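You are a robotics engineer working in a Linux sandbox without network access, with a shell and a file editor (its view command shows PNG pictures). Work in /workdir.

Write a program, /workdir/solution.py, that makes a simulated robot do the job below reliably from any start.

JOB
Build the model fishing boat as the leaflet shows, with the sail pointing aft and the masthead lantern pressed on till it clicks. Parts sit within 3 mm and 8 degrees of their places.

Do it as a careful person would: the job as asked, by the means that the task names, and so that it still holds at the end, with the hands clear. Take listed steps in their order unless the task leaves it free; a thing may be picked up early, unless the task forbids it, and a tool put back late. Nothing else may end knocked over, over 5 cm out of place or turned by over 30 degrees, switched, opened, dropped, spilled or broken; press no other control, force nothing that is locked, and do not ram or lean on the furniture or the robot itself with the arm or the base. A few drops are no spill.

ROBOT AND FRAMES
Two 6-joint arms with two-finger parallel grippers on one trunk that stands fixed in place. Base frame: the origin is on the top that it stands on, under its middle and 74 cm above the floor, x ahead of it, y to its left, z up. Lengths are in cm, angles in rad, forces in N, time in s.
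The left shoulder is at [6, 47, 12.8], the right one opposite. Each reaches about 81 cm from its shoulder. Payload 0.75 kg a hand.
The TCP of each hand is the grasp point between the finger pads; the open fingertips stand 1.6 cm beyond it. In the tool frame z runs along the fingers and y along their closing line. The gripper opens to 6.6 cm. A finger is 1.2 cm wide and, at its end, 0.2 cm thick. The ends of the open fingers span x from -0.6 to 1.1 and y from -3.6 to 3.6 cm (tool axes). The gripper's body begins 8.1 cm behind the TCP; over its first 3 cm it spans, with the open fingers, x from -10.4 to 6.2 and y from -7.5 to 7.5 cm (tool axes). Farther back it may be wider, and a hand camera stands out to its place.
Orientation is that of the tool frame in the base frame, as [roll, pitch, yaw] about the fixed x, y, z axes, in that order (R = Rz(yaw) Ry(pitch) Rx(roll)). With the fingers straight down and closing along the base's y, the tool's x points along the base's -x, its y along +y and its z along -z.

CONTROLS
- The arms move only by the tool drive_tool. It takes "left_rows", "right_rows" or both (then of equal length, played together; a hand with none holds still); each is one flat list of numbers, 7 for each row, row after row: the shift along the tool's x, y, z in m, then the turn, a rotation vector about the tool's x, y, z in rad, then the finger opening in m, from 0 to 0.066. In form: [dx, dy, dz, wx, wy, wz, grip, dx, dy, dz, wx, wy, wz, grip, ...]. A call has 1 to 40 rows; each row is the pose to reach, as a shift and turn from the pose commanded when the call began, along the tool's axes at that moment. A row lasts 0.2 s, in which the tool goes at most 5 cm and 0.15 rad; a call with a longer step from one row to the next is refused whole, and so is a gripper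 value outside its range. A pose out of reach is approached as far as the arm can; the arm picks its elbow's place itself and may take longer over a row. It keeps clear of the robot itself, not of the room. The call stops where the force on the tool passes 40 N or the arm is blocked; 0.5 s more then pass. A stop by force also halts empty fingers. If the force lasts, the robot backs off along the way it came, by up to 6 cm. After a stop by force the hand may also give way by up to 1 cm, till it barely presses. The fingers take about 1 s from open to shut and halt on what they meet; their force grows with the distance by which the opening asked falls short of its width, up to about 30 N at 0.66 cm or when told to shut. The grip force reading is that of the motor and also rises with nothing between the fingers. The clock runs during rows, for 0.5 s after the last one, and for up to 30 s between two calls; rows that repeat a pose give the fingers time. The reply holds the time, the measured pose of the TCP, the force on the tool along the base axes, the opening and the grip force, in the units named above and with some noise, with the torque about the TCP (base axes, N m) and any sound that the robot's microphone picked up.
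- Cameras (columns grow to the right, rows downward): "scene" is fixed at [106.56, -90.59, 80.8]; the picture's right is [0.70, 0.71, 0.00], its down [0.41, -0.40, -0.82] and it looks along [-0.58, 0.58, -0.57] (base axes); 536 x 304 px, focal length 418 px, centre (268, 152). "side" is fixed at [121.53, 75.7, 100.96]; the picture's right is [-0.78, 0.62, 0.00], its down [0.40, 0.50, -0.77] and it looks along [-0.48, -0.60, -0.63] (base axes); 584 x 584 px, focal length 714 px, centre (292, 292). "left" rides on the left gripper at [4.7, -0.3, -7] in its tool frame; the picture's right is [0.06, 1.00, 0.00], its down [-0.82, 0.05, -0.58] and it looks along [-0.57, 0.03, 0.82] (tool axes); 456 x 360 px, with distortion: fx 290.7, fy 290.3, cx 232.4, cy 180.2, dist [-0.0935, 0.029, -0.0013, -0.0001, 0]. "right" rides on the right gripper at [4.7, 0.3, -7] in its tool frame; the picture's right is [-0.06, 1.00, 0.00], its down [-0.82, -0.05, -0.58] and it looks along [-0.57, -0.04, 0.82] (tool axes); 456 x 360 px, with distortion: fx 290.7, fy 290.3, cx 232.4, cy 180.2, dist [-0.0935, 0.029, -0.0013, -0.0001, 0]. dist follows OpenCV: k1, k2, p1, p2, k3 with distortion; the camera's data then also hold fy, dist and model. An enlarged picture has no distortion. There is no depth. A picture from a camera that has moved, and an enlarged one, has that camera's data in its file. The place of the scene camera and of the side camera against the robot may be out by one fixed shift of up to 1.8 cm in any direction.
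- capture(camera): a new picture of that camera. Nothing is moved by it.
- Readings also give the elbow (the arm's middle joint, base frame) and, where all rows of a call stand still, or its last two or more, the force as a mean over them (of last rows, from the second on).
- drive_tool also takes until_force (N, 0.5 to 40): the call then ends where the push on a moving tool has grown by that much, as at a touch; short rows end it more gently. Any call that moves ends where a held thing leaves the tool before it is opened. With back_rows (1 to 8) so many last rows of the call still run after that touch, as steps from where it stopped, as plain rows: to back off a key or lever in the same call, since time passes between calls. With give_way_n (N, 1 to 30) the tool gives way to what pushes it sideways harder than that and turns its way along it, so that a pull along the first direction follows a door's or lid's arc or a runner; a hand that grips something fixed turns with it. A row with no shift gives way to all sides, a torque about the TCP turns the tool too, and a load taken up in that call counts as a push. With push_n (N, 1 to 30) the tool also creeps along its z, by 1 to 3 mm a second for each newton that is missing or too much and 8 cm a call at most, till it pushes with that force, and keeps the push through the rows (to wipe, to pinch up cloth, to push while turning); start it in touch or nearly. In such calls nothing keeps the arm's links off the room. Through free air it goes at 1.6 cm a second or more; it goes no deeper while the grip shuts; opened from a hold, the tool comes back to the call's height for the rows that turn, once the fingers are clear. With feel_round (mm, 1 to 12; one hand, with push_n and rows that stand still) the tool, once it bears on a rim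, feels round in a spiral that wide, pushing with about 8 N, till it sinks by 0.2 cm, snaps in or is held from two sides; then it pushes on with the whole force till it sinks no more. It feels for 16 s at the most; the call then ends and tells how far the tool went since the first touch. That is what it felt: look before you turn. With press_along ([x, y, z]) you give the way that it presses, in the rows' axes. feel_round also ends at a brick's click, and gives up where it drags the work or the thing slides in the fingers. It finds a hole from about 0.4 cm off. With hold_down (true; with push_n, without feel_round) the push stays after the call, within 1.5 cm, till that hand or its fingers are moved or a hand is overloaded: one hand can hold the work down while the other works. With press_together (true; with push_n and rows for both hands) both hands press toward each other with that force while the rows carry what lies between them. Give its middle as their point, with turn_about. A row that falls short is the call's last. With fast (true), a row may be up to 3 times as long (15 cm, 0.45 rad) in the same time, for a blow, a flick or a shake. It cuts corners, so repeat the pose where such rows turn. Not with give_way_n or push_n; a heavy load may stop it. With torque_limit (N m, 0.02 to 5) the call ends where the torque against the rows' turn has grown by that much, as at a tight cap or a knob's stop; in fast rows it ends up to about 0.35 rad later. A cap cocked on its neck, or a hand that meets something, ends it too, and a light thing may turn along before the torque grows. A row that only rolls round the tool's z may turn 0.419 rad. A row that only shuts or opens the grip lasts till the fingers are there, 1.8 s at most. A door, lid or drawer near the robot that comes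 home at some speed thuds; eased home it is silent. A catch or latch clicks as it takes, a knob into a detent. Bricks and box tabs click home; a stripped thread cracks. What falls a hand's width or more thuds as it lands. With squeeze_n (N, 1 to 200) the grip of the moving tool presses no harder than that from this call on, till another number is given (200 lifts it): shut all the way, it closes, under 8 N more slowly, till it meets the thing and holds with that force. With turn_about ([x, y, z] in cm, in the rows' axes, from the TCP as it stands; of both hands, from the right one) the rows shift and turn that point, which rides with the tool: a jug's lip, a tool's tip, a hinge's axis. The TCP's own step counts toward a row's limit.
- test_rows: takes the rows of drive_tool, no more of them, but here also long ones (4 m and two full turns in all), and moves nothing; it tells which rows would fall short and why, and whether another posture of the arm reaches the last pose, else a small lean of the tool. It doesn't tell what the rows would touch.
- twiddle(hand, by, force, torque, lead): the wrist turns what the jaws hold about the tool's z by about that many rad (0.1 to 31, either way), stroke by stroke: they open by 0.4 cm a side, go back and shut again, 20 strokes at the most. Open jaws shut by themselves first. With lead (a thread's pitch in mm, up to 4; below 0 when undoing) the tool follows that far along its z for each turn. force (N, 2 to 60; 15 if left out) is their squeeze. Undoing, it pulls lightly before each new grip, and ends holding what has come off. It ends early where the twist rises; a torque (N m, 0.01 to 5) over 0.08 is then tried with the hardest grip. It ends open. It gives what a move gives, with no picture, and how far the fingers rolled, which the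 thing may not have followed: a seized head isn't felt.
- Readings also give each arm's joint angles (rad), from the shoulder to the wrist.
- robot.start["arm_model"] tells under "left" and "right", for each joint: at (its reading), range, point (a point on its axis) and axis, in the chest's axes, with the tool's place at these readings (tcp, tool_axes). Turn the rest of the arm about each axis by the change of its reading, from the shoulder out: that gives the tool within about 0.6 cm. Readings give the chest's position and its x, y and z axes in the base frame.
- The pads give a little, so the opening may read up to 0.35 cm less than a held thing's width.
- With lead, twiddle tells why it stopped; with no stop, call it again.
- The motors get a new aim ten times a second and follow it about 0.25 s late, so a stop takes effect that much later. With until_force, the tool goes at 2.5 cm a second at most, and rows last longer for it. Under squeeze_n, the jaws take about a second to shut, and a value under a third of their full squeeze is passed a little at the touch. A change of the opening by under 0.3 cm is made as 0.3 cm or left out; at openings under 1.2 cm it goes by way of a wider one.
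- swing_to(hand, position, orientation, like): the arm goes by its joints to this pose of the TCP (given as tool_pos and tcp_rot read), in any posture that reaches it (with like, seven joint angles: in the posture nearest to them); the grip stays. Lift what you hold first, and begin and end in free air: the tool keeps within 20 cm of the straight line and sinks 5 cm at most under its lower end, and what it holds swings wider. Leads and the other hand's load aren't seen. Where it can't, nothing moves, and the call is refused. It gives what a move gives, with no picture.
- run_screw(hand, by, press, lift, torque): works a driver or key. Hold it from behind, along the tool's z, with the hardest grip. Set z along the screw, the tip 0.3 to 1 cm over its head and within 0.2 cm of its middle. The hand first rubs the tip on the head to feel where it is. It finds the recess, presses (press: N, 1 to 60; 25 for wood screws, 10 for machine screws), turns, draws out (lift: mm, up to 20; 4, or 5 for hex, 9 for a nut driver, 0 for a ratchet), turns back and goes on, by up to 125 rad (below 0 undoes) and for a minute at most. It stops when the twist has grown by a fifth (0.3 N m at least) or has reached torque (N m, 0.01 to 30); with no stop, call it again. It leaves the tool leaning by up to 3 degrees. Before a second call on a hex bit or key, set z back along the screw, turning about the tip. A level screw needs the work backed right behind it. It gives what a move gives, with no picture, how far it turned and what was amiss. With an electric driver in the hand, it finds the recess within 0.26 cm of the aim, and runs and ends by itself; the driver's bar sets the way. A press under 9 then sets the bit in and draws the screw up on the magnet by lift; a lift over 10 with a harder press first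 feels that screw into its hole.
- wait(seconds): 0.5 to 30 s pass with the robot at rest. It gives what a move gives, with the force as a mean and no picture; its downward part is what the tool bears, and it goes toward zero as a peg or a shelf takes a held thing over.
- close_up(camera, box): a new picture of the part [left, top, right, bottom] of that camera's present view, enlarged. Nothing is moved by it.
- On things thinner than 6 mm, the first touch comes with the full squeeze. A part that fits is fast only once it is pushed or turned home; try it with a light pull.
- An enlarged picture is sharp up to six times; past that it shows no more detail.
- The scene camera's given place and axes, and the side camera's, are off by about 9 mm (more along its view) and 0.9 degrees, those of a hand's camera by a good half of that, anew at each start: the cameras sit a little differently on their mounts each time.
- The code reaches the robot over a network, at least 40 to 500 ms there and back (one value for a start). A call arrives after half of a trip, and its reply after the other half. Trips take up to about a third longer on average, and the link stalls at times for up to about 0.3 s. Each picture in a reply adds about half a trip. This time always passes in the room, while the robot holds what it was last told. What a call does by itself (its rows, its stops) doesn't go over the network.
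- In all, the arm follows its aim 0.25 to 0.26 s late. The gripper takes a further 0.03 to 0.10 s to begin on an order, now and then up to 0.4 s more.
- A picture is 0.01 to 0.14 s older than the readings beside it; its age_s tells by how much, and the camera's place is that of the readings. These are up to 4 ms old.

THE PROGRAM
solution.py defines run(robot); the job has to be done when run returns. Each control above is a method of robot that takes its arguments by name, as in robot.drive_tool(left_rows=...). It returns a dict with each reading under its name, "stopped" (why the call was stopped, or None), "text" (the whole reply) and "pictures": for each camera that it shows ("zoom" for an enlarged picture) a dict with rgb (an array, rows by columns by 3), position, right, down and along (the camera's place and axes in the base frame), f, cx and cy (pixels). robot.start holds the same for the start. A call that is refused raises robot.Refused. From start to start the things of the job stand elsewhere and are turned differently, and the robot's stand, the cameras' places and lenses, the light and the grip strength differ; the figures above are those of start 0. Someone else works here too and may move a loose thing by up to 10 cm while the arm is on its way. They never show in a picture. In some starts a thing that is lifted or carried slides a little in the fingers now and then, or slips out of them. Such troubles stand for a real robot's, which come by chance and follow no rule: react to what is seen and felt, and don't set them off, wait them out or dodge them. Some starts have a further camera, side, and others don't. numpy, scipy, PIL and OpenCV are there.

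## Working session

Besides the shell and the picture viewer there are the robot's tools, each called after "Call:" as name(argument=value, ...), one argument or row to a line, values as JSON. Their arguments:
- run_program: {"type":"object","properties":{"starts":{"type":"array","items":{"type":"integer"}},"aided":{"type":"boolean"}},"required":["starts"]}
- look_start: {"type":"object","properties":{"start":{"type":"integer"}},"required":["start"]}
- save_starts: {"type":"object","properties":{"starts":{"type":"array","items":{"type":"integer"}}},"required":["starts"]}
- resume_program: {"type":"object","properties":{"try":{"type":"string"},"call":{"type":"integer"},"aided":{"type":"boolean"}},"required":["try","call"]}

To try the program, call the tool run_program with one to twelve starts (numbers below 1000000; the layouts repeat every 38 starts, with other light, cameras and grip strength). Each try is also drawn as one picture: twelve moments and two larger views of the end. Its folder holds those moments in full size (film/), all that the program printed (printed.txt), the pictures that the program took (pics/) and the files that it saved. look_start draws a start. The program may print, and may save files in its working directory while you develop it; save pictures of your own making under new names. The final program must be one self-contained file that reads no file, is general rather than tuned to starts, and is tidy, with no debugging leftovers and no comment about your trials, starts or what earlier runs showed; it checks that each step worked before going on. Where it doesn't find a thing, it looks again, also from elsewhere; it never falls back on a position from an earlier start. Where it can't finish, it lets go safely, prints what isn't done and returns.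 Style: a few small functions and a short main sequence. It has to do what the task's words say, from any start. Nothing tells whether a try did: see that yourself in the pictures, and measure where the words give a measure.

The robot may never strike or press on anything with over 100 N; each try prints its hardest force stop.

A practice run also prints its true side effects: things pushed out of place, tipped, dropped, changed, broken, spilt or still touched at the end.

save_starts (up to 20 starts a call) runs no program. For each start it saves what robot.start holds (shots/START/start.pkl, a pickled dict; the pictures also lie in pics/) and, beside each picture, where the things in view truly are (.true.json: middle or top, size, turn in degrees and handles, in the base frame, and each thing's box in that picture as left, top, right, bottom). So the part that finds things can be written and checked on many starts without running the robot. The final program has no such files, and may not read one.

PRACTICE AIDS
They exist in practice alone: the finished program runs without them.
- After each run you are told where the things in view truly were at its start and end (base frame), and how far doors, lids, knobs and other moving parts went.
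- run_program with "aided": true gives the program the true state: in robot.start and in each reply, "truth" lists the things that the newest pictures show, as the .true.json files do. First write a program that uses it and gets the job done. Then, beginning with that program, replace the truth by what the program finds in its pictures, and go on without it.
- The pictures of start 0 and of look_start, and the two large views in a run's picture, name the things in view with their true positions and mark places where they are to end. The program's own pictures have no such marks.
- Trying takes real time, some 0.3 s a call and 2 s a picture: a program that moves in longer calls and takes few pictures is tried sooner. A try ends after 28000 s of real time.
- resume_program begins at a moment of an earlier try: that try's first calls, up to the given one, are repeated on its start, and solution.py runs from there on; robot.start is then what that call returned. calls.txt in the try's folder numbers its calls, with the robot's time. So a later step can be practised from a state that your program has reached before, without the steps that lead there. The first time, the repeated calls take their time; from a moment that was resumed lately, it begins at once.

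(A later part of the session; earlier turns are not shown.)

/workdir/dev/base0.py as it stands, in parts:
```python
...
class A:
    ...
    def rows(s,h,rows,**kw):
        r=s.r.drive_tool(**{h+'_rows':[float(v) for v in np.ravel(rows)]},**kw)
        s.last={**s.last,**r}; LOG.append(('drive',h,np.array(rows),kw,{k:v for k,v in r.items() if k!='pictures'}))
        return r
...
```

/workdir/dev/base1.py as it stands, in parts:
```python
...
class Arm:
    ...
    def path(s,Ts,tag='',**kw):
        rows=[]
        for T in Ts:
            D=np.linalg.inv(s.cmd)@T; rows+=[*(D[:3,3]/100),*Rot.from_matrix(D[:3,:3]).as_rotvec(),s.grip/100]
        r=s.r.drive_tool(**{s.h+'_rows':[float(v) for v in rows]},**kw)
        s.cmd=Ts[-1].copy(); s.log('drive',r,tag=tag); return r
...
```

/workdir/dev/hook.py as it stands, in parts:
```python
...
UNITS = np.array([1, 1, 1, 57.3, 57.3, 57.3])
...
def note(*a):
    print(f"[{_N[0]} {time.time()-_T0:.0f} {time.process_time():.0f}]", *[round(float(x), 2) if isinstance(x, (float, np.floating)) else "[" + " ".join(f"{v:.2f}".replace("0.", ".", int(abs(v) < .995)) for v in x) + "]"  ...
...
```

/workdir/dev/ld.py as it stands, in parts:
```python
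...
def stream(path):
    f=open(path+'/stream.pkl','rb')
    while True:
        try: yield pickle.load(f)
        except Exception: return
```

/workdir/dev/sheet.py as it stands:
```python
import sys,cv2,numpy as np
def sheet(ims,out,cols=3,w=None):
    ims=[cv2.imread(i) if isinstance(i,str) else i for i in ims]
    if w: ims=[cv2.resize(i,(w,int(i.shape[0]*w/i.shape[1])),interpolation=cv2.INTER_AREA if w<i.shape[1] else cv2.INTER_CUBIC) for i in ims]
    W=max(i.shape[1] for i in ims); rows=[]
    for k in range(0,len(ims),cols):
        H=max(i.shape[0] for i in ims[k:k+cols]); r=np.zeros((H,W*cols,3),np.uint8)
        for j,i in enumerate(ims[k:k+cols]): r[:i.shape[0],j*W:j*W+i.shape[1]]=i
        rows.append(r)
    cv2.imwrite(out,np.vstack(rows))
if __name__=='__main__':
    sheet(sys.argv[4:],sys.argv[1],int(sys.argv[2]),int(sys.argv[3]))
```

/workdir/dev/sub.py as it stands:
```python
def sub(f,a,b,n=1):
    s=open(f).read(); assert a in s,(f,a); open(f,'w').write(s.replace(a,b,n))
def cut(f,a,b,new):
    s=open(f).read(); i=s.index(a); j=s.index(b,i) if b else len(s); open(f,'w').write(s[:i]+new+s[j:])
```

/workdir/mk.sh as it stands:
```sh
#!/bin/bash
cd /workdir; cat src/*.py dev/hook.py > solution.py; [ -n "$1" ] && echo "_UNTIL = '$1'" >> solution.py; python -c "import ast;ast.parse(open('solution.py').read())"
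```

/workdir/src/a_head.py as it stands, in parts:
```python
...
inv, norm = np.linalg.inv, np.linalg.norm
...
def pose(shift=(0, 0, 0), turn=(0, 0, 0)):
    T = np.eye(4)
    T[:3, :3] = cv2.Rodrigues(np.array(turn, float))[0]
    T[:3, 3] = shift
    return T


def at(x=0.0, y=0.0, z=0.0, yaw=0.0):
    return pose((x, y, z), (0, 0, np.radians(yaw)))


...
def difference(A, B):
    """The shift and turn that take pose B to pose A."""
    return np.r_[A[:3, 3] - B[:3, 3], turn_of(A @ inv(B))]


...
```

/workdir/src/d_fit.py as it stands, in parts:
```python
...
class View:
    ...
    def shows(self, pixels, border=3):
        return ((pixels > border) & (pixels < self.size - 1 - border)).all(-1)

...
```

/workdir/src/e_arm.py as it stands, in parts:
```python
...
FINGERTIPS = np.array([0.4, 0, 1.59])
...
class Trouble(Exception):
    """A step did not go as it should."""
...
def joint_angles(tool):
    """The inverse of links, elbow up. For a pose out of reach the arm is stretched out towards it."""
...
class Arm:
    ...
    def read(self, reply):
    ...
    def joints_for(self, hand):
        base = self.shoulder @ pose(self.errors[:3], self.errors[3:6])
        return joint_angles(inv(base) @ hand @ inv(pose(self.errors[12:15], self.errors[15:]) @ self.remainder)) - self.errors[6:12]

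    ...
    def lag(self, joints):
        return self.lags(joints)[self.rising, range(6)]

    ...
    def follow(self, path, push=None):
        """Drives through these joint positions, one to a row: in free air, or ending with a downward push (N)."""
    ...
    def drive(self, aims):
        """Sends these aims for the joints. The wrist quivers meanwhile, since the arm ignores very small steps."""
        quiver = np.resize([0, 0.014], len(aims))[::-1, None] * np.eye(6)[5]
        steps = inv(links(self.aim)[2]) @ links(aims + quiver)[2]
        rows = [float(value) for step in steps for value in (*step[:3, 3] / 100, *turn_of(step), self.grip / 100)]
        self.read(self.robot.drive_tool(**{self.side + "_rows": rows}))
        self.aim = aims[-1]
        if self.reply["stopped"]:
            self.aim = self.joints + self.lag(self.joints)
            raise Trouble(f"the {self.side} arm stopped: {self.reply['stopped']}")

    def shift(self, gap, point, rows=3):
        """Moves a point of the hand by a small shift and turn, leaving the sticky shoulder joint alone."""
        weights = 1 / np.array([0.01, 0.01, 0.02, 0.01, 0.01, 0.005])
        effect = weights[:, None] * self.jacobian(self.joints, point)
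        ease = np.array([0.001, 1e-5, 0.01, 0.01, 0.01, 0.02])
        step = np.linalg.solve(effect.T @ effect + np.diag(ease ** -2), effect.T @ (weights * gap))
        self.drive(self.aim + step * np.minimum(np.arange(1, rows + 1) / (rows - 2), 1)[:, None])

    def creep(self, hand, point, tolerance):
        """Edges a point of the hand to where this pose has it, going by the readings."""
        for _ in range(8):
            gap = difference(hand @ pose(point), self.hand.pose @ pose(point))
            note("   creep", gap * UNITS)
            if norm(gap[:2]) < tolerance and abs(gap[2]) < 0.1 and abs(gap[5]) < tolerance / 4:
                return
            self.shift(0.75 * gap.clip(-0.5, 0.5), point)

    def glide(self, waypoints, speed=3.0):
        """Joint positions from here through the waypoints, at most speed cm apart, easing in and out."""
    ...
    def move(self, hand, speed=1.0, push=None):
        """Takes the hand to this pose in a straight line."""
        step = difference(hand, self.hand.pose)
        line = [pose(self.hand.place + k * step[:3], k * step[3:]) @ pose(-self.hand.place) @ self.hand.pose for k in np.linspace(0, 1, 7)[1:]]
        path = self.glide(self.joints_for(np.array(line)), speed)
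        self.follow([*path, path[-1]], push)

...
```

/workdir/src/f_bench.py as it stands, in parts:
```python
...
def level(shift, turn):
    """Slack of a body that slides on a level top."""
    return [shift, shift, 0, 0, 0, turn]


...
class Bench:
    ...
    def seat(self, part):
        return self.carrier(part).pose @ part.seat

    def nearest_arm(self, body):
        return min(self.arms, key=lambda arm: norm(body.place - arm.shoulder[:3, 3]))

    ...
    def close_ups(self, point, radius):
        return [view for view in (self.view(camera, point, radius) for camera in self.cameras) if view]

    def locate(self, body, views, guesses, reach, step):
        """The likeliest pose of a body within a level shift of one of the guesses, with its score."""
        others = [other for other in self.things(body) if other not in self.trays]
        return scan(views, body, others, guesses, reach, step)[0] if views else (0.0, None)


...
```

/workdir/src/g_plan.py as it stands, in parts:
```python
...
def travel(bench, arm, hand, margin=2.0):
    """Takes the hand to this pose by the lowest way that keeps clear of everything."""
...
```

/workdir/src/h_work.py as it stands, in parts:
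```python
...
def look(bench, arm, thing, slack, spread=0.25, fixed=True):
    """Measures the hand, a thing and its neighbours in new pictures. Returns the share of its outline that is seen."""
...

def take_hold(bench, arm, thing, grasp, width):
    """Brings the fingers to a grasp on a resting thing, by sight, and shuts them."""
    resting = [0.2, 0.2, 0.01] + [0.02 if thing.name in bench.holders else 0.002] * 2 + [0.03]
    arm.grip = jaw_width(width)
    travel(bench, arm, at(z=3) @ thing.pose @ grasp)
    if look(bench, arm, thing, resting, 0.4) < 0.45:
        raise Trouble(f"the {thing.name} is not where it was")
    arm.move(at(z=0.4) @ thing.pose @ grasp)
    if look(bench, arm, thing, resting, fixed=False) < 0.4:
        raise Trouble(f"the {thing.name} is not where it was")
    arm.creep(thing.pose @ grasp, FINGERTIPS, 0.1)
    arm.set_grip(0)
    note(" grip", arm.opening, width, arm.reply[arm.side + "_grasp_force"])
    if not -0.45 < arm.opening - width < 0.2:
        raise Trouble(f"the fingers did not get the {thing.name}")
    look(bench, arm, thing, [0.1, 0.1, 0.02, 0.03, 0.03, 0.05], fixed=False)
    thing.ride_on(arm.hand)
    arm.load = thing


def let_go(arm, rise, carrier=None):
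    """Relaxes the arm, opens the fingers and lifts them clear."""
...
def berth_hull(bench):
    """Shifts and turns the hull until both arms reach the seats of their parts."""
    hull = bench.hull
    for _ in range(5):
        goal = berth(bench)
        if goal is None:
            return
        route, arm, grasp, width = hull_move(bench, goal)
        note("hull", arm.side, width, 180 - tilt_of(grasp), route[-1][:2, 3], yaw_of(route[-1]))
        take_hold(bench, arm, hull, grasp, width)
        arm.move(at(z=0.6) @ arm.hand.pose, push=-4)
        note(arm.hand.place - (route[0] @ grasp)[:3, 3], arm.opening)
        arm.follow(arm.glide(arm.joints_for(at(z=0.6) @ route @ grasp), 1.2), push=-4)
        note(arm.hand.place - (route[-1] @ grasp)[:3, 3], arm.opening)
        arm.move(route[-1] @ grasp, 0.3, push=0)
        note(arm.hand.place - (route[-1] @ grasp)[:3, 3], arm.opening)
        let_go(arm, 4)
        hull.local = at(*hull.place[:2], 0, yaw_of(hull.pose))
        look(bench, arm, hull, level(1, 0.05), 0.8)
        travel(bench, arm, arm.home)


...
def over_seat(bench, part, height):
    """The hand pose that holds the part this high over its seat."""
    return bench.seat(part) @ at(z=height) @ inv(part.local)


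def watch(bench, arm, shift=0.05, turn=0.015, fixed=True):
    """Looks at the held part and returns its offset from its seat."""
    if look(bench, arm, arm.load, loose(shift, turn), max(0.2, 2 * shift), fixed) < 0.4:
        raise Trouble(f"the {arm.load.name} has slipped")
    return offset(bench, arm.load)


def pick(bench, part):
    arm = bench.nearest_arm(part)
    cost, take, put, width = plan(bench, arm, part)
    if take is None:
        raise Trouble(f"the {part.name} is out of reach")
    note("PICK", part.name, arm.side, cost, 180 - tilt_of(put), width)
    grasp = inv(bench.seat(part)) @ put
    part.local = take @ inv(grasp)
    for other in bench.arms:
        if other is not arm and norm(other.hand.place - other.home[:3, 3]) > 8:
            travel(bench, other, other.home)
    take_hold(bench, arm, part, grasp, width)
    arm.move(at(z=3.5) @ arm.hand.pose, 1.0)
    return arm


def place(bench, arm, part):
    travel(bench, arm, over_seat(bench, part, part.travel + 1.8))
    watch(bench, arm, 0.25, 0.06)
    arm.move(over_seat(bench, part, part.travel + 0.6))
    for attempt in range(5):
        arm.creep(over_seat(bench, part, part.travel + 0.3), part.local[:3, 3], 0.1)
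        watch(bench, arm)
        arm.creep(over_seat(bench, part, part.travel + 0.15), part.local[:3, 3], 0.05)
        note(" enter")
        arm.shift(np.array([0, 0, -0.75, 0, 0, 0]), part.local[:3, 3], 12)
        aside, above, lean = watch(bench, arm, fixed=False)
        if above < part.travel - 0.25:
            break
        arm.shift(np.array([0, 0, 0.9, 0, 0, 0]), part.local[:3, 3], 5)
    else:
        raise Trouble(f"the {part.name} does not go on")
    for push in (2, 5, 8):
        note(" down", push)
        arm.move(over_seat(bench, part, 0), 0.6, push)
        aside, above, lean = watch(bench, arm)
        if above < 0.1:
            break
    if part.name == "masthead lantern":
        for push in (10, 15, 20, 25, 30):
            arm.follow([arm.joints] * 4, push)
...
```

View /workdir/start0/pics/000_side.png

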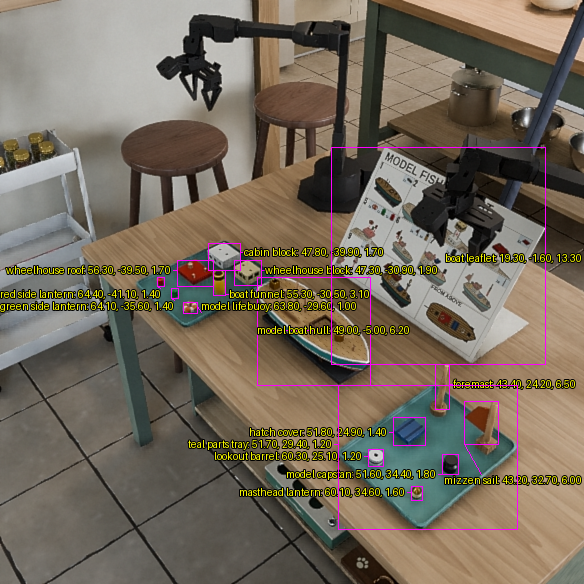

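```bash
cd /workdir && grep -l feel_round runs/*/calls.txt; grep -c push_n runs/*/calls.txt | grep -v ":0"; cat > dev/t17.py <<'E'
exec(open('/workdir/dev/ld.py').read())
run_,lo,hi=sys.argv[1],int(sys.argv[2]),int(sys.argv[3])
aim={}; sh={}; last={}
for n,(name,kw,r) in enumerate(stream('/workdir/runs/'+run_)):
    if name=='start':
        for s in('left','right'): sh[s]=pose(np.add(r["arm_model"][s]["point"][1], r["chest position"]))
        continue
    if name=='swing_to':
        aim[kw['hand']]=pose(kw['position'],Rotation.from_euler('xyz',kw['orientation']).as_rotvec()); continue
    if name=='drive_tool':
        s='left' if 'left_rows' in kw else 'right'; rows=np.reshape(kw[s+'_rows'],(-1,7))
        aim[s]=aim[s]@pose(rows[-1,:3]*100,rows[-1,3:6])
    if s+'_tool_pos' not in r if 's' in dir() else True: continue
    T=pose(r[s+'_tool_pos'],Rotation.from_euler('xyz',r[s+'_tcp_rot']).as_rotvec())
    if s not in aim: continue
    q=joint_angles(inv(sh[s])@T); a=joint_angles(inv(sh[s])@aim[s])
    if n==lo: q0=q
    if lo<=n<=hi:
        f=lambda v:' '.join(f'{x:6.1f}' for x in v)
        print(n,name[:5],len(rows) if name=='drive_tool' else '-',f"{r['time_s']:.1f}",'|a',f((a-q0)*1000),'|q',f((q-q0)*1000),'|F',r[s+'_contact_force'])
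    if n>hi: break
print(q0)
E
python dev/t17.py 014_start2 323 381
```

```text
323 drive 5 675.7 |a    2.0  -26.3  -28.0    0.4    7.6   -3.5 |q    0.0    0.0    0.0    0.0    0.0    0.0 |F [-0.6, -1.6, -6.3]
324 drive 3 677.2 |a    2.0  -26.3  -24.6    1.8    0.1   -4.8 |q    0.7    0.3  -10.2    1.3   -1.4    3.2 |F [8.8, 11.0, 2.2]
325 drive 3 678.7 |a    1.9  -26.3  -13.9    1.1   -5.9   -8.0 |q   -0.0    1.3  -12.3    2.1    1.4   -8.4 |F [6.6, 9.5, 3.0]
326 drive 3 680.2 |a    1.8  -26.3   -3.2    1.1  -12.7   -3.6 |q   -0.6   -1.9   19.1    2.4  -23.3   -0.6 |F [6.2, 7.9, -0.7]
327 drive 3 681.8 |a    1.8  -26.3  -11.3    1.8   -5.2   -4.6 |q   -0.4    2.3   -1.7    2.4    0.3   -2.5 |F [-3.9, -6.7, -6.9]
328 drive 3 683.4 |a    1.7  -26.3   -9.9    2.2  -10.0   -4.7 |q   -0.7   -0.2   -1.6    4.1   -6.6   -4.2 |F [4.2, 5.8, 0.8]
329 drive 3 684.9 |a    1.7  -26.3   -5.1    1.9  -12.8   -3.4 |q   -0.4   -1.4   10.0    3.4  -15.5    2.3 |F [0.0, -0.2, -2.5]
333 drive 3 690.4 |a    1.6  -26.3   -3.9    2.0  -12.1   -4.8 |q   -0.2    1.7    6.3    3.5   -5.6   -2.5 |F [0.0, 0.0, -2.8]
334 drive 3 691.9 |a    1.5  -26.3   -4.3    1.8  -14.9   -3.1 |q    0.1   -0.1    9.9    2.7  -13.7    3.1 |F [1.7, 1.8, -1.6]
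335 drive 12 695.2 |a    1.5  -26.3   20.2    1.4  -36.3   -0.1 |q   -0.1   -1.6   18.3    3.6  -33.1    1.7 |F [11.2, 15.7, 8.4]
337 drive 5 698.5 |a    1.6  -26.3   -9.2    2.0  -10.3   -3.7 |q   -0.5   -7.5   20.2    4.1  -21.2    0.7 |F [-4.5, -5.7, -5.0]
338 drive 3 700.0 |a    1.4  -26.3   -9.3    1.8  -15.8   -7.4 |q   -0.1   -8.7   12.7    3.5  -21.4   -0.9 |F [-2.2, -3.3, -3.3]
339 drive 3 701.6 |a    1.3  -26.3   -1.8    1.4  -22.7   -9.5 |q   -0.1   -7.3    9.6    3.8  -25.9   -9.8 |F [4.6, 6.6, 1.4]
340 drive 3 703.1 |a    1.1  -26.3    5.9    0.8  -24.4   -5.6 |q   -0.3   -7.3   14.3    3.8  -25.9   -4.5 |F [1.5, 2.4, 0.2]
341 drive 3 704.6 |a    1.0  -26.3   10.0    0.4  -26.2   -5.5 |q   -0.3   -7.2   14.5    0.2  -26.3   -4.0 |F [3.9, 3.9, 2.6]
342 drive 3 706.1 |a    0.9  -26.3   14.0    2.7  -27.6   -5.7 |q   -0.9   -6.7   27.5    4.4  -31.8   -5.4 |F [1.7, 0.9, -1.6]
343 drive 3 707.7 |a    0.8  -26.3    7.4    2.9  -24.1   -5.4 |q   -0.7   -6.4   26.9    4.2  -29.1    0.6 |F [-0.7, -0.6, -2.7]
344 drive 3 709.3 |a    0.7  -26.3    0.7    2.9  -22.3   -9.3 |q    0.0   -6.7   23.5    2.7  -26.8   -5.8 |F [6.5, 8.3, 1.5]
345 drive 3 710.9 |a    0.6  -26.3   -2.8    2.8  -22.6   -8.2 |q   -0.2   -8.6   20.8    3.6  -27.4   -3.8 |F [6.0, 8.1, 1.7]
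349 drive 3 716.1 |a    0.4  -26.3    0.4    2.4  -21.9   -7.7 |q   -0.4   -7.1   21.8    0.3  -29.0    1.6 |F [3.6, 3.3, -1.4]
350 drive 3 717.6 |a    0.4  -26.3    0.8    4.7  -18.1  -11.3 |q    0.1   -7.9   21.8    3.2  -23.1  -10.0 |F [-3.4, -6.7, -5.2]
351 drive 12 720.9 |a    0.3  -26.3   25.3    4.2  -39.7   -8.3 |q   -0.1   -8.7   31.6    4.3  -39.7   -9.2 |F [11.2, 14.1, 6.9]
353 drive 5 723.9 |a    0.4  -26.3   -4.1    4.8  -13.4  -11.9 |q   -0.1   -9.0   10.3    6.2  -11.0  -10.3 |F [-7.1, -9.1, -5.6]
354 drive 3 725.4 |a    0.2  -26.3    5.5    2.1  -26.2  -10.4 |q   -0.6   -8.7   15.1    4.3  -27.9  -11.8 |F [3.4, 4.5, -0.1]
355 drive 3 727.0 |a   -0.0  -26.3   11.0    1.5  -25.9   -8.1 |q   -0.2   -9.5   16.6    3.2  -27.8   -6.3 |F [7.4, 9.9, 3.7]
356 drive 3 728.5 |a   -0.2  -26.3   16.6    0.9  -26.7   -9.3 |q   -0.5   -9.7   27.0    3.3  -24.1   -5.4 |F [-4.4, -5.1, -4.2]
357 drive 3 730.1 |a   -0.3  -26.3   14.6    0.7  -30.6  -11.3 |q   -0.7   -9.3   27.2    1.9  -30.9   -5.3 |F [5.6, 7.0, 3.2]
358 drive 3 731.7 |a   -0.4  -26.3   11.8    1.9  -28.8  -13.5 |q   -0.3   -8.7   29.7    1.8  -32.9  -10.3 |F [9.9, 13.5, 4.6]
359 drive 3 733.3 |a   -0.6  -26.3    6.5    2.5  -24.9  -12.1 |q   -0.8  -10.0   32.3    5.5  -31.7  -10.2 |F [-3.4, -6.6, -5.4]
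360 drive 3 735.0 |a   -0.7  -26.3    0.9    1.2  -23.4  -10.9 |q   -0.6   -8.3   21.2    4.7  -28.8   -9.0 |F [-1.7, -2.1, -3.1]
364 drive 3 739.7 |a   -0.8  -26.3    4.5    0.2  -23.5   -4.3 |q   -0.1  -10.9   27.8   -1.2  -31.5    2.4 |F [9.4, 11.8, 3.8]
365 drive 3 741.5 |a   -0.9  -26.3    6.9    2.5  -24.9   -4.9 |q   -0.8   -9.7   30.8    1.6  -32.7   -1.0 |F [5.7, 7.0, 1.0]
366 drive 12 745.0 |a   -1.0  -26.3   31.4    2.0  -46.8   -1.9 |q   -0.4  -13.9   41.4    0.2  -52.4    0.5 |F [9.5, 12.2, 7.8]
368 drive 5 748.2 |a   -0.9  -26.3    2.0    2.7  -20.3   -5.6 |q   -0.4  -12.5   20.1    2.6  -28.0    0.4 |F [8.8, 10.6, 3.5]
369 drive 3 749.7 |a   -1.0  -26.3    8.3    2.3  -25.7  -12.8 |q   -0.3  -14.8   20.9    3.5  -21.3   -7.6 |F [-10.3, -14.0, -5.3]
370 drive 3 751.3 |a   -1.2  -26.3   17.2    1.1  -39.0  -14.1 |q   -0.2  -15.5   37.7    2.6  -42.7  -11.1 |F [-3.3, -5.2, -2.8]
371 drive 3 752.8 |a   -1.4  -26.3   14.6    0.3  -37.3  -12.6 |q   -0.7  -14.2   36.1    1.3  -46.3   -6.5 |F [7.8, 11.6, 5.1]
372 drive 3 754.4 |a   -1.5  -26.3   11.4    1.1  -31.3  -14.8 |q   -0.7  -14.1   34.3    1.9  -35.6   -9.8 |F [-1.8, -1.1, -1.8]
373 drive 3 756.0 |a   -1.7  -26.3    9.3    1.8  -33.2  -14.7 |q   -0.5  -13.6   27.4    1.3  -31.2  -12.3 |F [-7.1, -7.5, -3.8]
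377 drive 3 760.4 |a   -1.8  -26.3   14.5    3.0  -36.8   -9.4 |q   -0.7  -12.6   25.0    2.5  -30.4   -6.1 |F [-2.2, -1.5, -0.2]
378 drive 3 761.9 |a   -1.9  -26.3   20.1    3.9  -39.7   -8.7 |q   -0.2  -14.4   34.8    2.9  -41.1   -4.6 |F [-1.6, -2.0, -0.4]
379 drive 3 763.5 |a   -2.1  -26.3   21.0    3.5  -37.1   -8.6 |q   -0.3  -13.4   32.4    2.5  -34.7   -0.9 |F [-10.1, -11.4, -4.7]
380 drive 12 766.8 |a   -2.1  -26.3   45.5    3.0  -58.9   -5.6 |q   -0.8  -17.7   49.1    2.7  -60.2    0.1 |F [3.2, 3.7, 6.8]
[ 0.921  0.838  0.647 -0.133  1.467  0.556]
```

```bash
cd /workdir && for s in 0 5; do grep -v creep runs/014_start$s/notes.txt | grep -A14 "hull right\|hull left" | cut -c1-200 | head -16; tail -4 runs/014_start$s/calls.txt | cut -c1-150; done; grep -h "look" runs/014_start12/notes.txt runs/014_start2/notes.txt | awk -F'thing \\[' '{split($2,a," "); if (a[1]^2+a[2]^2+a[3]^2>0.02) print}' | cut -c1-170
```

```text
[28 153 35] hull left 4.45 35.0 [41.00 1.50] 70.0
[33 166 37]   look hull 0.81 0.81 0.77 hand [.02 -.06 .05 .08 .02 .02] thing [.01 -.00 -.00 -.00 -.08 .02]
[35 171 37]   look hull 0.81 0.81 0.79 hand [.01 .01 .02 .14 .05 .11] thing [.01 -.04 -.00 -.02 -.03 -.06]
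[38 175 37]  grip 4.46 4.45 30.0
[39 176 38]   look hull 0.8 0.8 0.79 hand [-.03 .00 -.01 .01 -.09 -.09] thing [-.01 .00 -.00 -.02 -.06 .02]
[40 180 38] [-.04 .22 .48] 4.46
[41 192 38] TEXT drive_tool ['stopped in row 36 (left hand): the held thing left the tool; the commanded pose is now the measured one']
[41 192 38] Traceback (most recent call last):
  File "solution.py", line 1344, in run
    try: _run(_Rec(robot))
         ~~~~^^^^^^^^^^^^^
  File "solution.py", line 1285, in run
    berth_hull(bench)
    ~~~~~~~~~~^^^^^^^
  File "solution.py", line 1194, in berth_hull
38 129.5 s drive_tool
39 129.7 s capture
40 132.2 s drive_tool
41 140.4 s drive_tool
[28 152 36] hull left 3.45 20.0 [41.00 6.00] 78.0
[33 163 38]   look hull 0.81 0.81 0.79 hand [-.03 .01 .01 -.11 .24 -.04] thing [.00 -.01 -.00 .00 -.01 .00]
[35 167 38]   look hull 0.83 0.83 0.83 hand [.00 .00 -.03 .08 -.06 .00] thing [-.00 -.00 .00 -.01 .01 -.08]
[37 169 38]  grip 3.46 3.45 25.9
[38 170 38]   look hull 0.81 0.81 0.82 hand [-.03 .01 .02 .01 .01 -.00] thing [.01 -.00 -.00 -.11 -.03 -.10]
[39 173 38] [-.17 .08 -.05] 3.46
[40 182 38] TEXT drive_tool ['stopped in row 24 (left hand): the held thing left the tool; the commanded pose is now the measured one']
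[40 182 38] Traceback (most recent call last):
  File "solution.py", line 1344, in run
    try: _run(_Rec(robot))
         ~~~~^^^^^^^^^^^^^
  File "solution.py", line 1285, in run
    berth_hull(bench)
    ~~~~~~~~~~^^^^^^^
  File "solution.py", line 1194, in berth_hull
37 121.2 s drive_tool
38 121.3 s capture
39 123.4 s drive_tool
40 129.2 s drive_tool
[174 541 61]   look wheelhouse 0.78 0.81 0.79 hand [.01 .02 -.00 -.08 -.06 .24] thing [.08 -.02 .28 .50 .67 .05]
[205 609 67]   look roof 0.78 0.78 0.77 hand [.02 -.02 -.04 -.01 -.01 .08] thing [.15 -.00 -.00 .10 -.05 -.02]
```

```bash
cd /workdir && cat > tmp/e.py <<'E'
import sys; sys.path.insert(0,'dev')
from sub import *
sub('src/e_arm.py','''            self.aim = self.joints + self.lag(self.joints)
''','''            self.aim, self.push = self.joints, 0.0
''')
sub('src/e_arm.py','''self.shift(0.75 * gap.clip(-0.5, 0.5), point)''','''self.shift(0.6 * gap.clip(-0.6, 0.6), point)''')
sub('src/e_arm.py','''abs(gap[2]) < 0.1 and''','''abs(gap[2]) < 0.13 and''')
f='src/h_work.py'
sub(f,'''    arm = bench.nearest_arm(part)
    cost,''','''    arm = bench.nearest_arm(part)
    for other in bench.arms:
        if other is not arm and norm(other.hand.place - other.home[:3, 3]) > 8:
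            travel(bench, other, other.home)
    cost,''')
sub(f,'''    for other in bench.arms:
        if other is not arm and norm(other.hand.place - other.home[:3, 3]) > 8:
            travel(bench, other, other.home)
    take_hold''','''    take_hold''')
cut(f,'''        arm.move(at(z=0.6) @ arm.hand.pose, push=-4)''','''        hull.local = at(*hull''','''        try:
            arm.move(at(z=0.6) @ arm.hand.pose, push=-4)
            note(arm.hand.place - (route[0] @ grasp)[:3, 3], arm.opening)
            arm.follow(arm.glide(arm.joints_for(at(z=0.6) @ route @ grasp), 1.2), push=-4)
            note(arm.hand.place - (route[-1] @ grasp)[:3, 3], arm.opening)
            arm.move(route[-1] @ grasp, 0.3, push=0)
        except Trouble as trouble:
            print(trouble)
        let_go(arm, 4)
''')
sub(f,'''        look(bench, arm, hull, level(1, 0.05), 0.8)
        travel(bench, arm, arm.home)
''','''        views = bench.close_ups(hull.middle, 20)
        hull.local = bench.locate(hull, views, [hull.pose @ at(yaw=yaw) for yaw in range(-20, 21, 4)], 6, 0.4)[1]
        look(bench, arm, hull, level(1, 0.05), 0.6)
        travel(bench, arm, arm.home)
''')
cut(f,'''def place(''','''    for push in (2, 5, 8)''','''def dab(bench, arm, part):
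    """Dabs the part down until it sinks onto its seat, correcting the aim by what each miss shows."""
    def gap(height):
        return difference(bench.seat(part) @ at(z=part.travel + height), part.pose)

    foot, up = part.local[:3, 3], np.eye(6)[2]
    arm.shift(gap(0.35) * (0.8, 0.8, 1, 0.8, 0.8, 0.8), foot, 5)
    note("  gap", gap(0) * UNITS)
    stroke = gap(-0.55) * (0.5, 0.5, 1, 0.5, 0.5, 0.5)
    for _ in range(6):
        note(" enter")
        arm.shift(stroke, foot, 8)
        if watch(bench, arm, fixed=False)[1] < part.travel - 0.2:
            return True
        arm.shift(gap(0) * (0.65, 0.65, 0, 0, 0, 0.5) + 1.5 * up, foot, 4)
        stroke = gap(-0.85) * up
    return False


def place(bench, arm, part):
    travel(bench, arm, over_seat(bench, part, part.travel + 2))
    for _ in range(4):
        watch(bench, arm, 0.25, 0.06)
        arm.move(over_seat(bench, part, part.travel + 1))
        watch(bench, arm)
        if dab(bench, arm, part):
            break
        arm.move(over_seat(bench, part, part.travel + 2.5))
    else:
        raise Trouble(f"the {part.name} does not go on")
''')
E
python tmp/e.py && ./mk.sh && cp runs/014_start12/state_371.pkl tmp/resume.pkl
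```

```text
(no output)
```

Call:
resume_program(
  try="014_start12",
  call=371,
  aided=true,
)

```text
start 12: the program ran to its end; ended at 906 s after 228 calls; force stops 0; side effects: boat lantern is still touched; picture: runs/015_start12/film.png
truly, at the start (base frame, cm): model boat hull middle [49.0, -5.0, 6.2], turned 90.0 degrees; cabin block middle [47.9, -39.8, 1.7], turned 99.0 degrees; wheelhouse block middle [46.5, -30.9, 1.9], turned 99.0 degrees; wheelhouse roof middle [56.2, -38.5, 1.7], turned 99.0 degrees; boat funnel middle [54.4, -29.6, 3.1], turned 99.0 degrees; red side lantern middle [64.5, -39.2, 1.4], turned 99.0 degrees; green side lantern middle [63.6, -33.8, 1.4], turned 99.0 degrees; model lifebuoy middle [62.7, -27.8, 1.0], turned 99.0 degrees; foremast middle [45.1, 24.0, 6.5], turned 90.0 degrees; mizzen sail middle [45.1, 32.6, 6.0], turned 90.0 degrees; hatch cover middle [53.6, 24.6, 1.4], turned 90.0 degrees; model capstan middle [53.6, 34.1, 1.8], turned 90.0 degrees; lookout barrel middle [62.1, 24.6, 1.2], turned 90.0 degrees; masthead lantern middle [62.1, 34.1, 1.6], turned 90.0 degrees; boat leaflet middle [18.2, -0.4, 13.3], turned 95.0 degrees; teal parts tray middle [55.1, -34.6, 0.6], turned 99.0 degrees
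truly, at the end (base frame, cm): model boat hull middle [39.5, 3.2, 6.3], turned 71.0 degrees; cabin block middle [38.0, -1.0, 7.5], turned 71.0 degrees; wheelhouse block middle [37.9, -1.0, 10.1], turned 71.0 degrees; wheelhouse roof middle [37.8, -1.0, 12.7], turned 71.0 degrees; boat funnel middle [36.1, -6.1, 8.9], turned 145.0 degrees; red side lantern middle [36.9, 1.6, 13.6], turned 147.0 degrees; green side lantern middle [40.1, 0.5, 13.7], turned 111.0 degrees; model lifebuoy middle [37.4, -2.4, 13.2], turned 134.0 degrees; foremast middle [41.3, 10.8, 12.3], turned 70.0 degrees; mizzen sail middle [34.1, -11.7, 11.9], turned 71.0 degrees; hatch cover middle [40.3, 5.4, 7.3], turned 70.0 degrees; model capstan middle [43.2, 14.1, 7.6], turned 44.0 degrees; lookout barrel middle [40.9, 11.2, 14.9], turned 59.0 degrees; masthead lantern middle [40.5, 11.6, 18.3], turned 64.0 degrees; boat leaflet middle [18.2, -0.4, 13.3], turned 95.0 degrees; teal parts tray middle [53.6, 29.0, 1.2], turned 90.0 degrees
 place
    watch(bench, arm)
    ~~~~~^^^^^^^^^^^^
  File "solution.py", line 1223, in watch
    raise Trouble(f"the {arm.load.name} has slipped")
<run_path>.Trouble: the masthead lantern has slipped
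```

```bash
cd /workdir && cat > dev/brief.sh <<'E'
#!/bin/bash
# compact notes: brief.sh run [from-pattern]
grep -v "creep\|  look\|CHECKPOINT\| cal \|fingers\|  gap" /workdir/runs/$1/notes.txt | sed -n "/${2:-berth}/,\$p" | sed -E 's/^\[([0-9]+) [0-9]+ [0-9]+\] */\1 /' | awk '/ enter$| down [0-9]+$/{printf "%s %s ", $2,$3; next} {print}' | cut -c1-170
E
chmod +x dev/brief.sh; dev/brief.sh 015_start12 PICK; tail -22 runs/015_start12/notes.txt | grep look | cut -c1-170
```

```text
372 PICK sail left 0.88 35.0 1.2
380 grip 1.07 1.2 32.6
387 offset [-.24 -.18 3.62 -1.34 .32 -.16]
391 offset [.19 .09 2.37 .33 -.26 .12]
enter  394 offset [-.03 .10 1.26 1.19 -.62 -.45]
down 2 398 offset [.04 .06 .04 -.52 .54 -.01]
404 offset [.06 .01 .02 .19 -2.30 .30]
404 DONE sail [.06 .02 2.31]
404 PICK hatch cover left 1.19 20.0 4.6
413 grip 4.49 4.6 33.0
419 offset [-.13 .03 2.78 .00 -1.83 -.21]
423 offset [.05 -.02 1.90 -.19 -.16 -.03]
enter  426 offset [.02 -.02 .56 -.96 1.65 .33]
down 2 430 offset [.01 -.01 .12 -.19 -.25 -.36]
down 5 434 offset [.00 -.02 .10 -.00 .34 -.48]
440 offset [-.00 -.03 .11 -.14 .37 -.46]
440 DONE hatch cover [.04 .11 .40]
440 PICK capstan left 1.99 4.0 2.4
448 grip 2.25 2.4 32.7
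454 offset [.01 -.01 3.11 -.17 .31 -1.13]
458 offset [.15 -.05 2.04 .06 -.21 -.04]
enter  461 offset [-.03 -.03 .71 -.79 .10 -.30]
down 2 465 offset [.01 .02 .01 .09 .20 -.04]
471 offset [.01 .02 .01 .16 .05 -.29]
471 DONE capstan [.02 .01 .17]
471 PICK foremast left 0.02 12.0 1.2
480 grip 1.04 1.2 33.4
486 offset [-.12 -.23 3.88 -.70 .36 4.05]
490 offset [.05 .01 2.83 -.62 .67 .50]
enter  493 offset [.02 .05 .98 -.93 .98 -.04]
down 2 497 offset [.04 .04 .13 .13 -.22 -.00]
down 5 501 offset [-.00 -.01 .12 .07 -.18 .05]
down 8 505 offset [-.01 -.02 .11 -.11 -.04 .01]
511 offset [.01 .01 -.02 -.03 -.14 .99]
511 DONE foremast [.01 -.02 .14]
511 PICK barrel left 2.06 11.96 2.6
521 grip 2.47 2.6 33.2
527 offset [.01 .18 5.94 .56 -.19 -.53]
531 offset [-.04 .02 4.84 -.17 -.13 .05]
enter  534 offset [-.05 -.02 3.32 .28 -.37 .02]
down 2 538 offset [.08 .12 .09 1.42 .49 -.05]
544 offset [.02 .06 -.05 -.37 .96 -.06]
544 DONE barrel [.06 -.05 1.03]
544 PICK masthead lantern left 1.47 11.26 1.6
554 grip 1.46 1.6 33.3
560 offset [-.03 -.07 3.16 -.01 -.67 -.05]
564 offset [-.05 -.05 2.06 -.13 -.30 -.00]
enter  567 offset [-.02 .01 .40 .41 -.37 -.07]
down 2 571 offset [-.01 .01 .29 .23 .12 .18]
down 5 575 offset [.00 .03 .28 .13 -.19 -.17]
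down 8 579 offset [.02 .06 .26 1.28 -.47 .18]
580 press 10 [8.8, -8.1, 10.6]
583 offset [.03 .07 .26 3.08 -1.25 .29]
584 press 15 [7.0, -7.5, 14.5]
587 offset [.03 .09 .24 4.38 -1.88 .22]
588 TEXT drive_tool ['heard: snap']
588 press 20 [6.6, -6.7, 16.6]
591 offset [.08 .13 .20 3.47 -1.51 .23]
592 press 25 [1.6, -0.3, 16.9]
595 offset [.08 .13 .20 2.84 -1.23 .50]
596 press 30 [5.9, -5.0, 20.9]
599 Traceback (most recent call last):
  File "solution.py", line 1362, in run
    try: _run(_Rec(robot))
         ~~~~^^^^^^^^^^^^^
  File "solution.py", line 1307, in run
    place(bench, pick(bench, part), part)
    ~~~~~^^^^^^^^^^^^^^^^^^^^^^^^^^^^^^^^
  File "solution.py", line 1284, in place
    watch(bench, arm)
    ~~~~~^^^^^^^^^^^^
  File "solution.py", line 1223, in watch
    raise Trouble(f"the {arm.load.name} has slipped")
<run_path>.Trouble: the masthead lantern has slipped

599 end
[591 1358 83]   look masthead lantern 0.65 0.84 0.76 hand [-.00 .03 -.01 -.04 -.09 .03] thing [-.08 .01 -.05 -.18 -3.38 .03]
[595 1376 85]   look masthead lantern 0.63 0.83 0.75 hand [-.00 -.02 -.05 -.01 .05 -.04] thing [-.08 -.00 -.04 -.15 -3.16 .01]
[599 1395 87]   look masthead lantern 0.33 0.82 0.72 hand [.01 .02 -.07 -.07 .07 .03] thing [.03 -.00 -.10 .29 -.97 -.02]
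```

View /workdir/runs/015_start12/film.png

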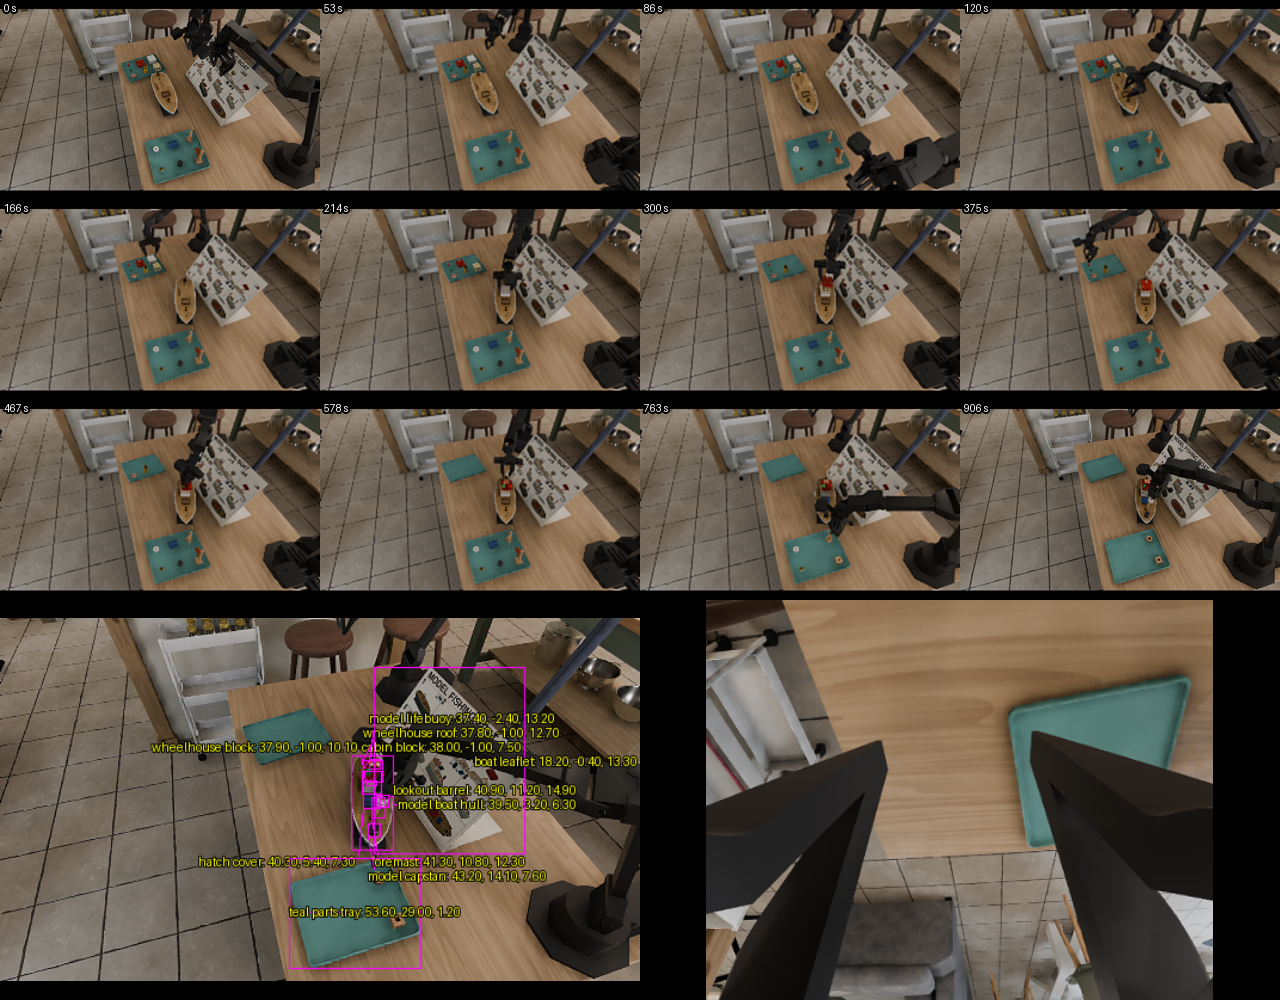

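```bash
cd /workdir && cat > dev/t18.py <<'E'
exec(open('/workdir/dev/ld.py').read())
run_,s,lo,hi,off=sys.argv[1],sys.argv[2],*map(int,sys.argv[3:6])
T0=None
for n,(name,kw,r) in enumerate(stream('/workdir/runs/'+run_),off):
    if name=='drive_tool' and lo<=n<=hi:
        T=pose(r[s+'_tool_pos'],Rotation.from_euler('xyz',r[s+'_tcp_rot']).as_rotvec())@pose(FINGERTIPS)
        if T0 is None: T0=T
        print(n,(difference(T,T0)*[1,1,1,57.3,57.3,57.3]).round(2),r[s+'_contact_force'],r[s+'_gripper_width'],r.get('heard'))
print(r.keys())
E
python dev/t18.py 015_start12 left 566 599 371; ls runs/015_start12/fit_05[6-9]*; python - <<'E'
import cv2,glob,numpy as np
ims=[cv2.imread(sorted(glob.glob(f'/workdir/runs/015_start12/fit_0{n}*'))[0]) for n in (571,591)]
w=min(i.shape[1] for i in ims); cv2.imwrite('/workdir/tmp/a.png',np.vstack([i[:,:w] for i in ims]))
E
```

```text
566 [ 0.  0.  0.  0. -0.  0.] [11.3, -12.1, 3.7] 1.46 None
568 [-0.06  0.02 -0.11 -0.69 -0.43  0.2 ] [10.0, -11.3, 6.1] 1.46 None
572 [-0.12  0.14 -0.13 -0.75 -0.62 -0.11] [9.3, -9.8, 8.6] 1.46 None
576 [-0.34  0.34 -0.17 -1.07 -0.6   0.24] [-1.8, 1.0, 5.0] 1.46 None
580 [-0.55  0.58 -0.19 -0.84 -0.34  0.34] [8.8, -8.1, 10.6] 1.46 None
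584 [-0.79  0.81 -0.23 -0.49 -0.04  0.34] [7.0, -7.5, 14.5] 1.46 None
588 [-1.06  1.12 -0.38  0.01  0.52  0.32] [6.6, -6.7, 16.6] 1.46 snap
592 [-1.38  1.46 -0.43  0.5   1.09  0.64] [1.6, -0.3, 16.9] 1.44 None
596 [-1.81  1.8  -0.99  1.6   2.02  0.71] [5.9, -5.0, 20.9] 1.39 None
dict_keys(['stopped', 'text', '6.00 times; it has an f, cx and cy of its own', 'truth', 'pictures'])
runs/015_start12/fit_0560_047.jpg
runs/015_start12/fit_0564_048.jpg
runs/015_start12/fit_0567_049.jpg
runs/015_start12/fit_0571_050.jpg
runs/015_start12/fit_0575_051.jpg
runs/015_start12/fit_0579_052.jpg
runs/015_start12/fit_0583_053.jpg
runs/015_start12/fit_0587_054.jpg
runs/015_start12/fit_0591_055.jpg
runs/015_start12/fit_0595_056.jpg
runs/015_start12/fit_0599_057.jpg
```

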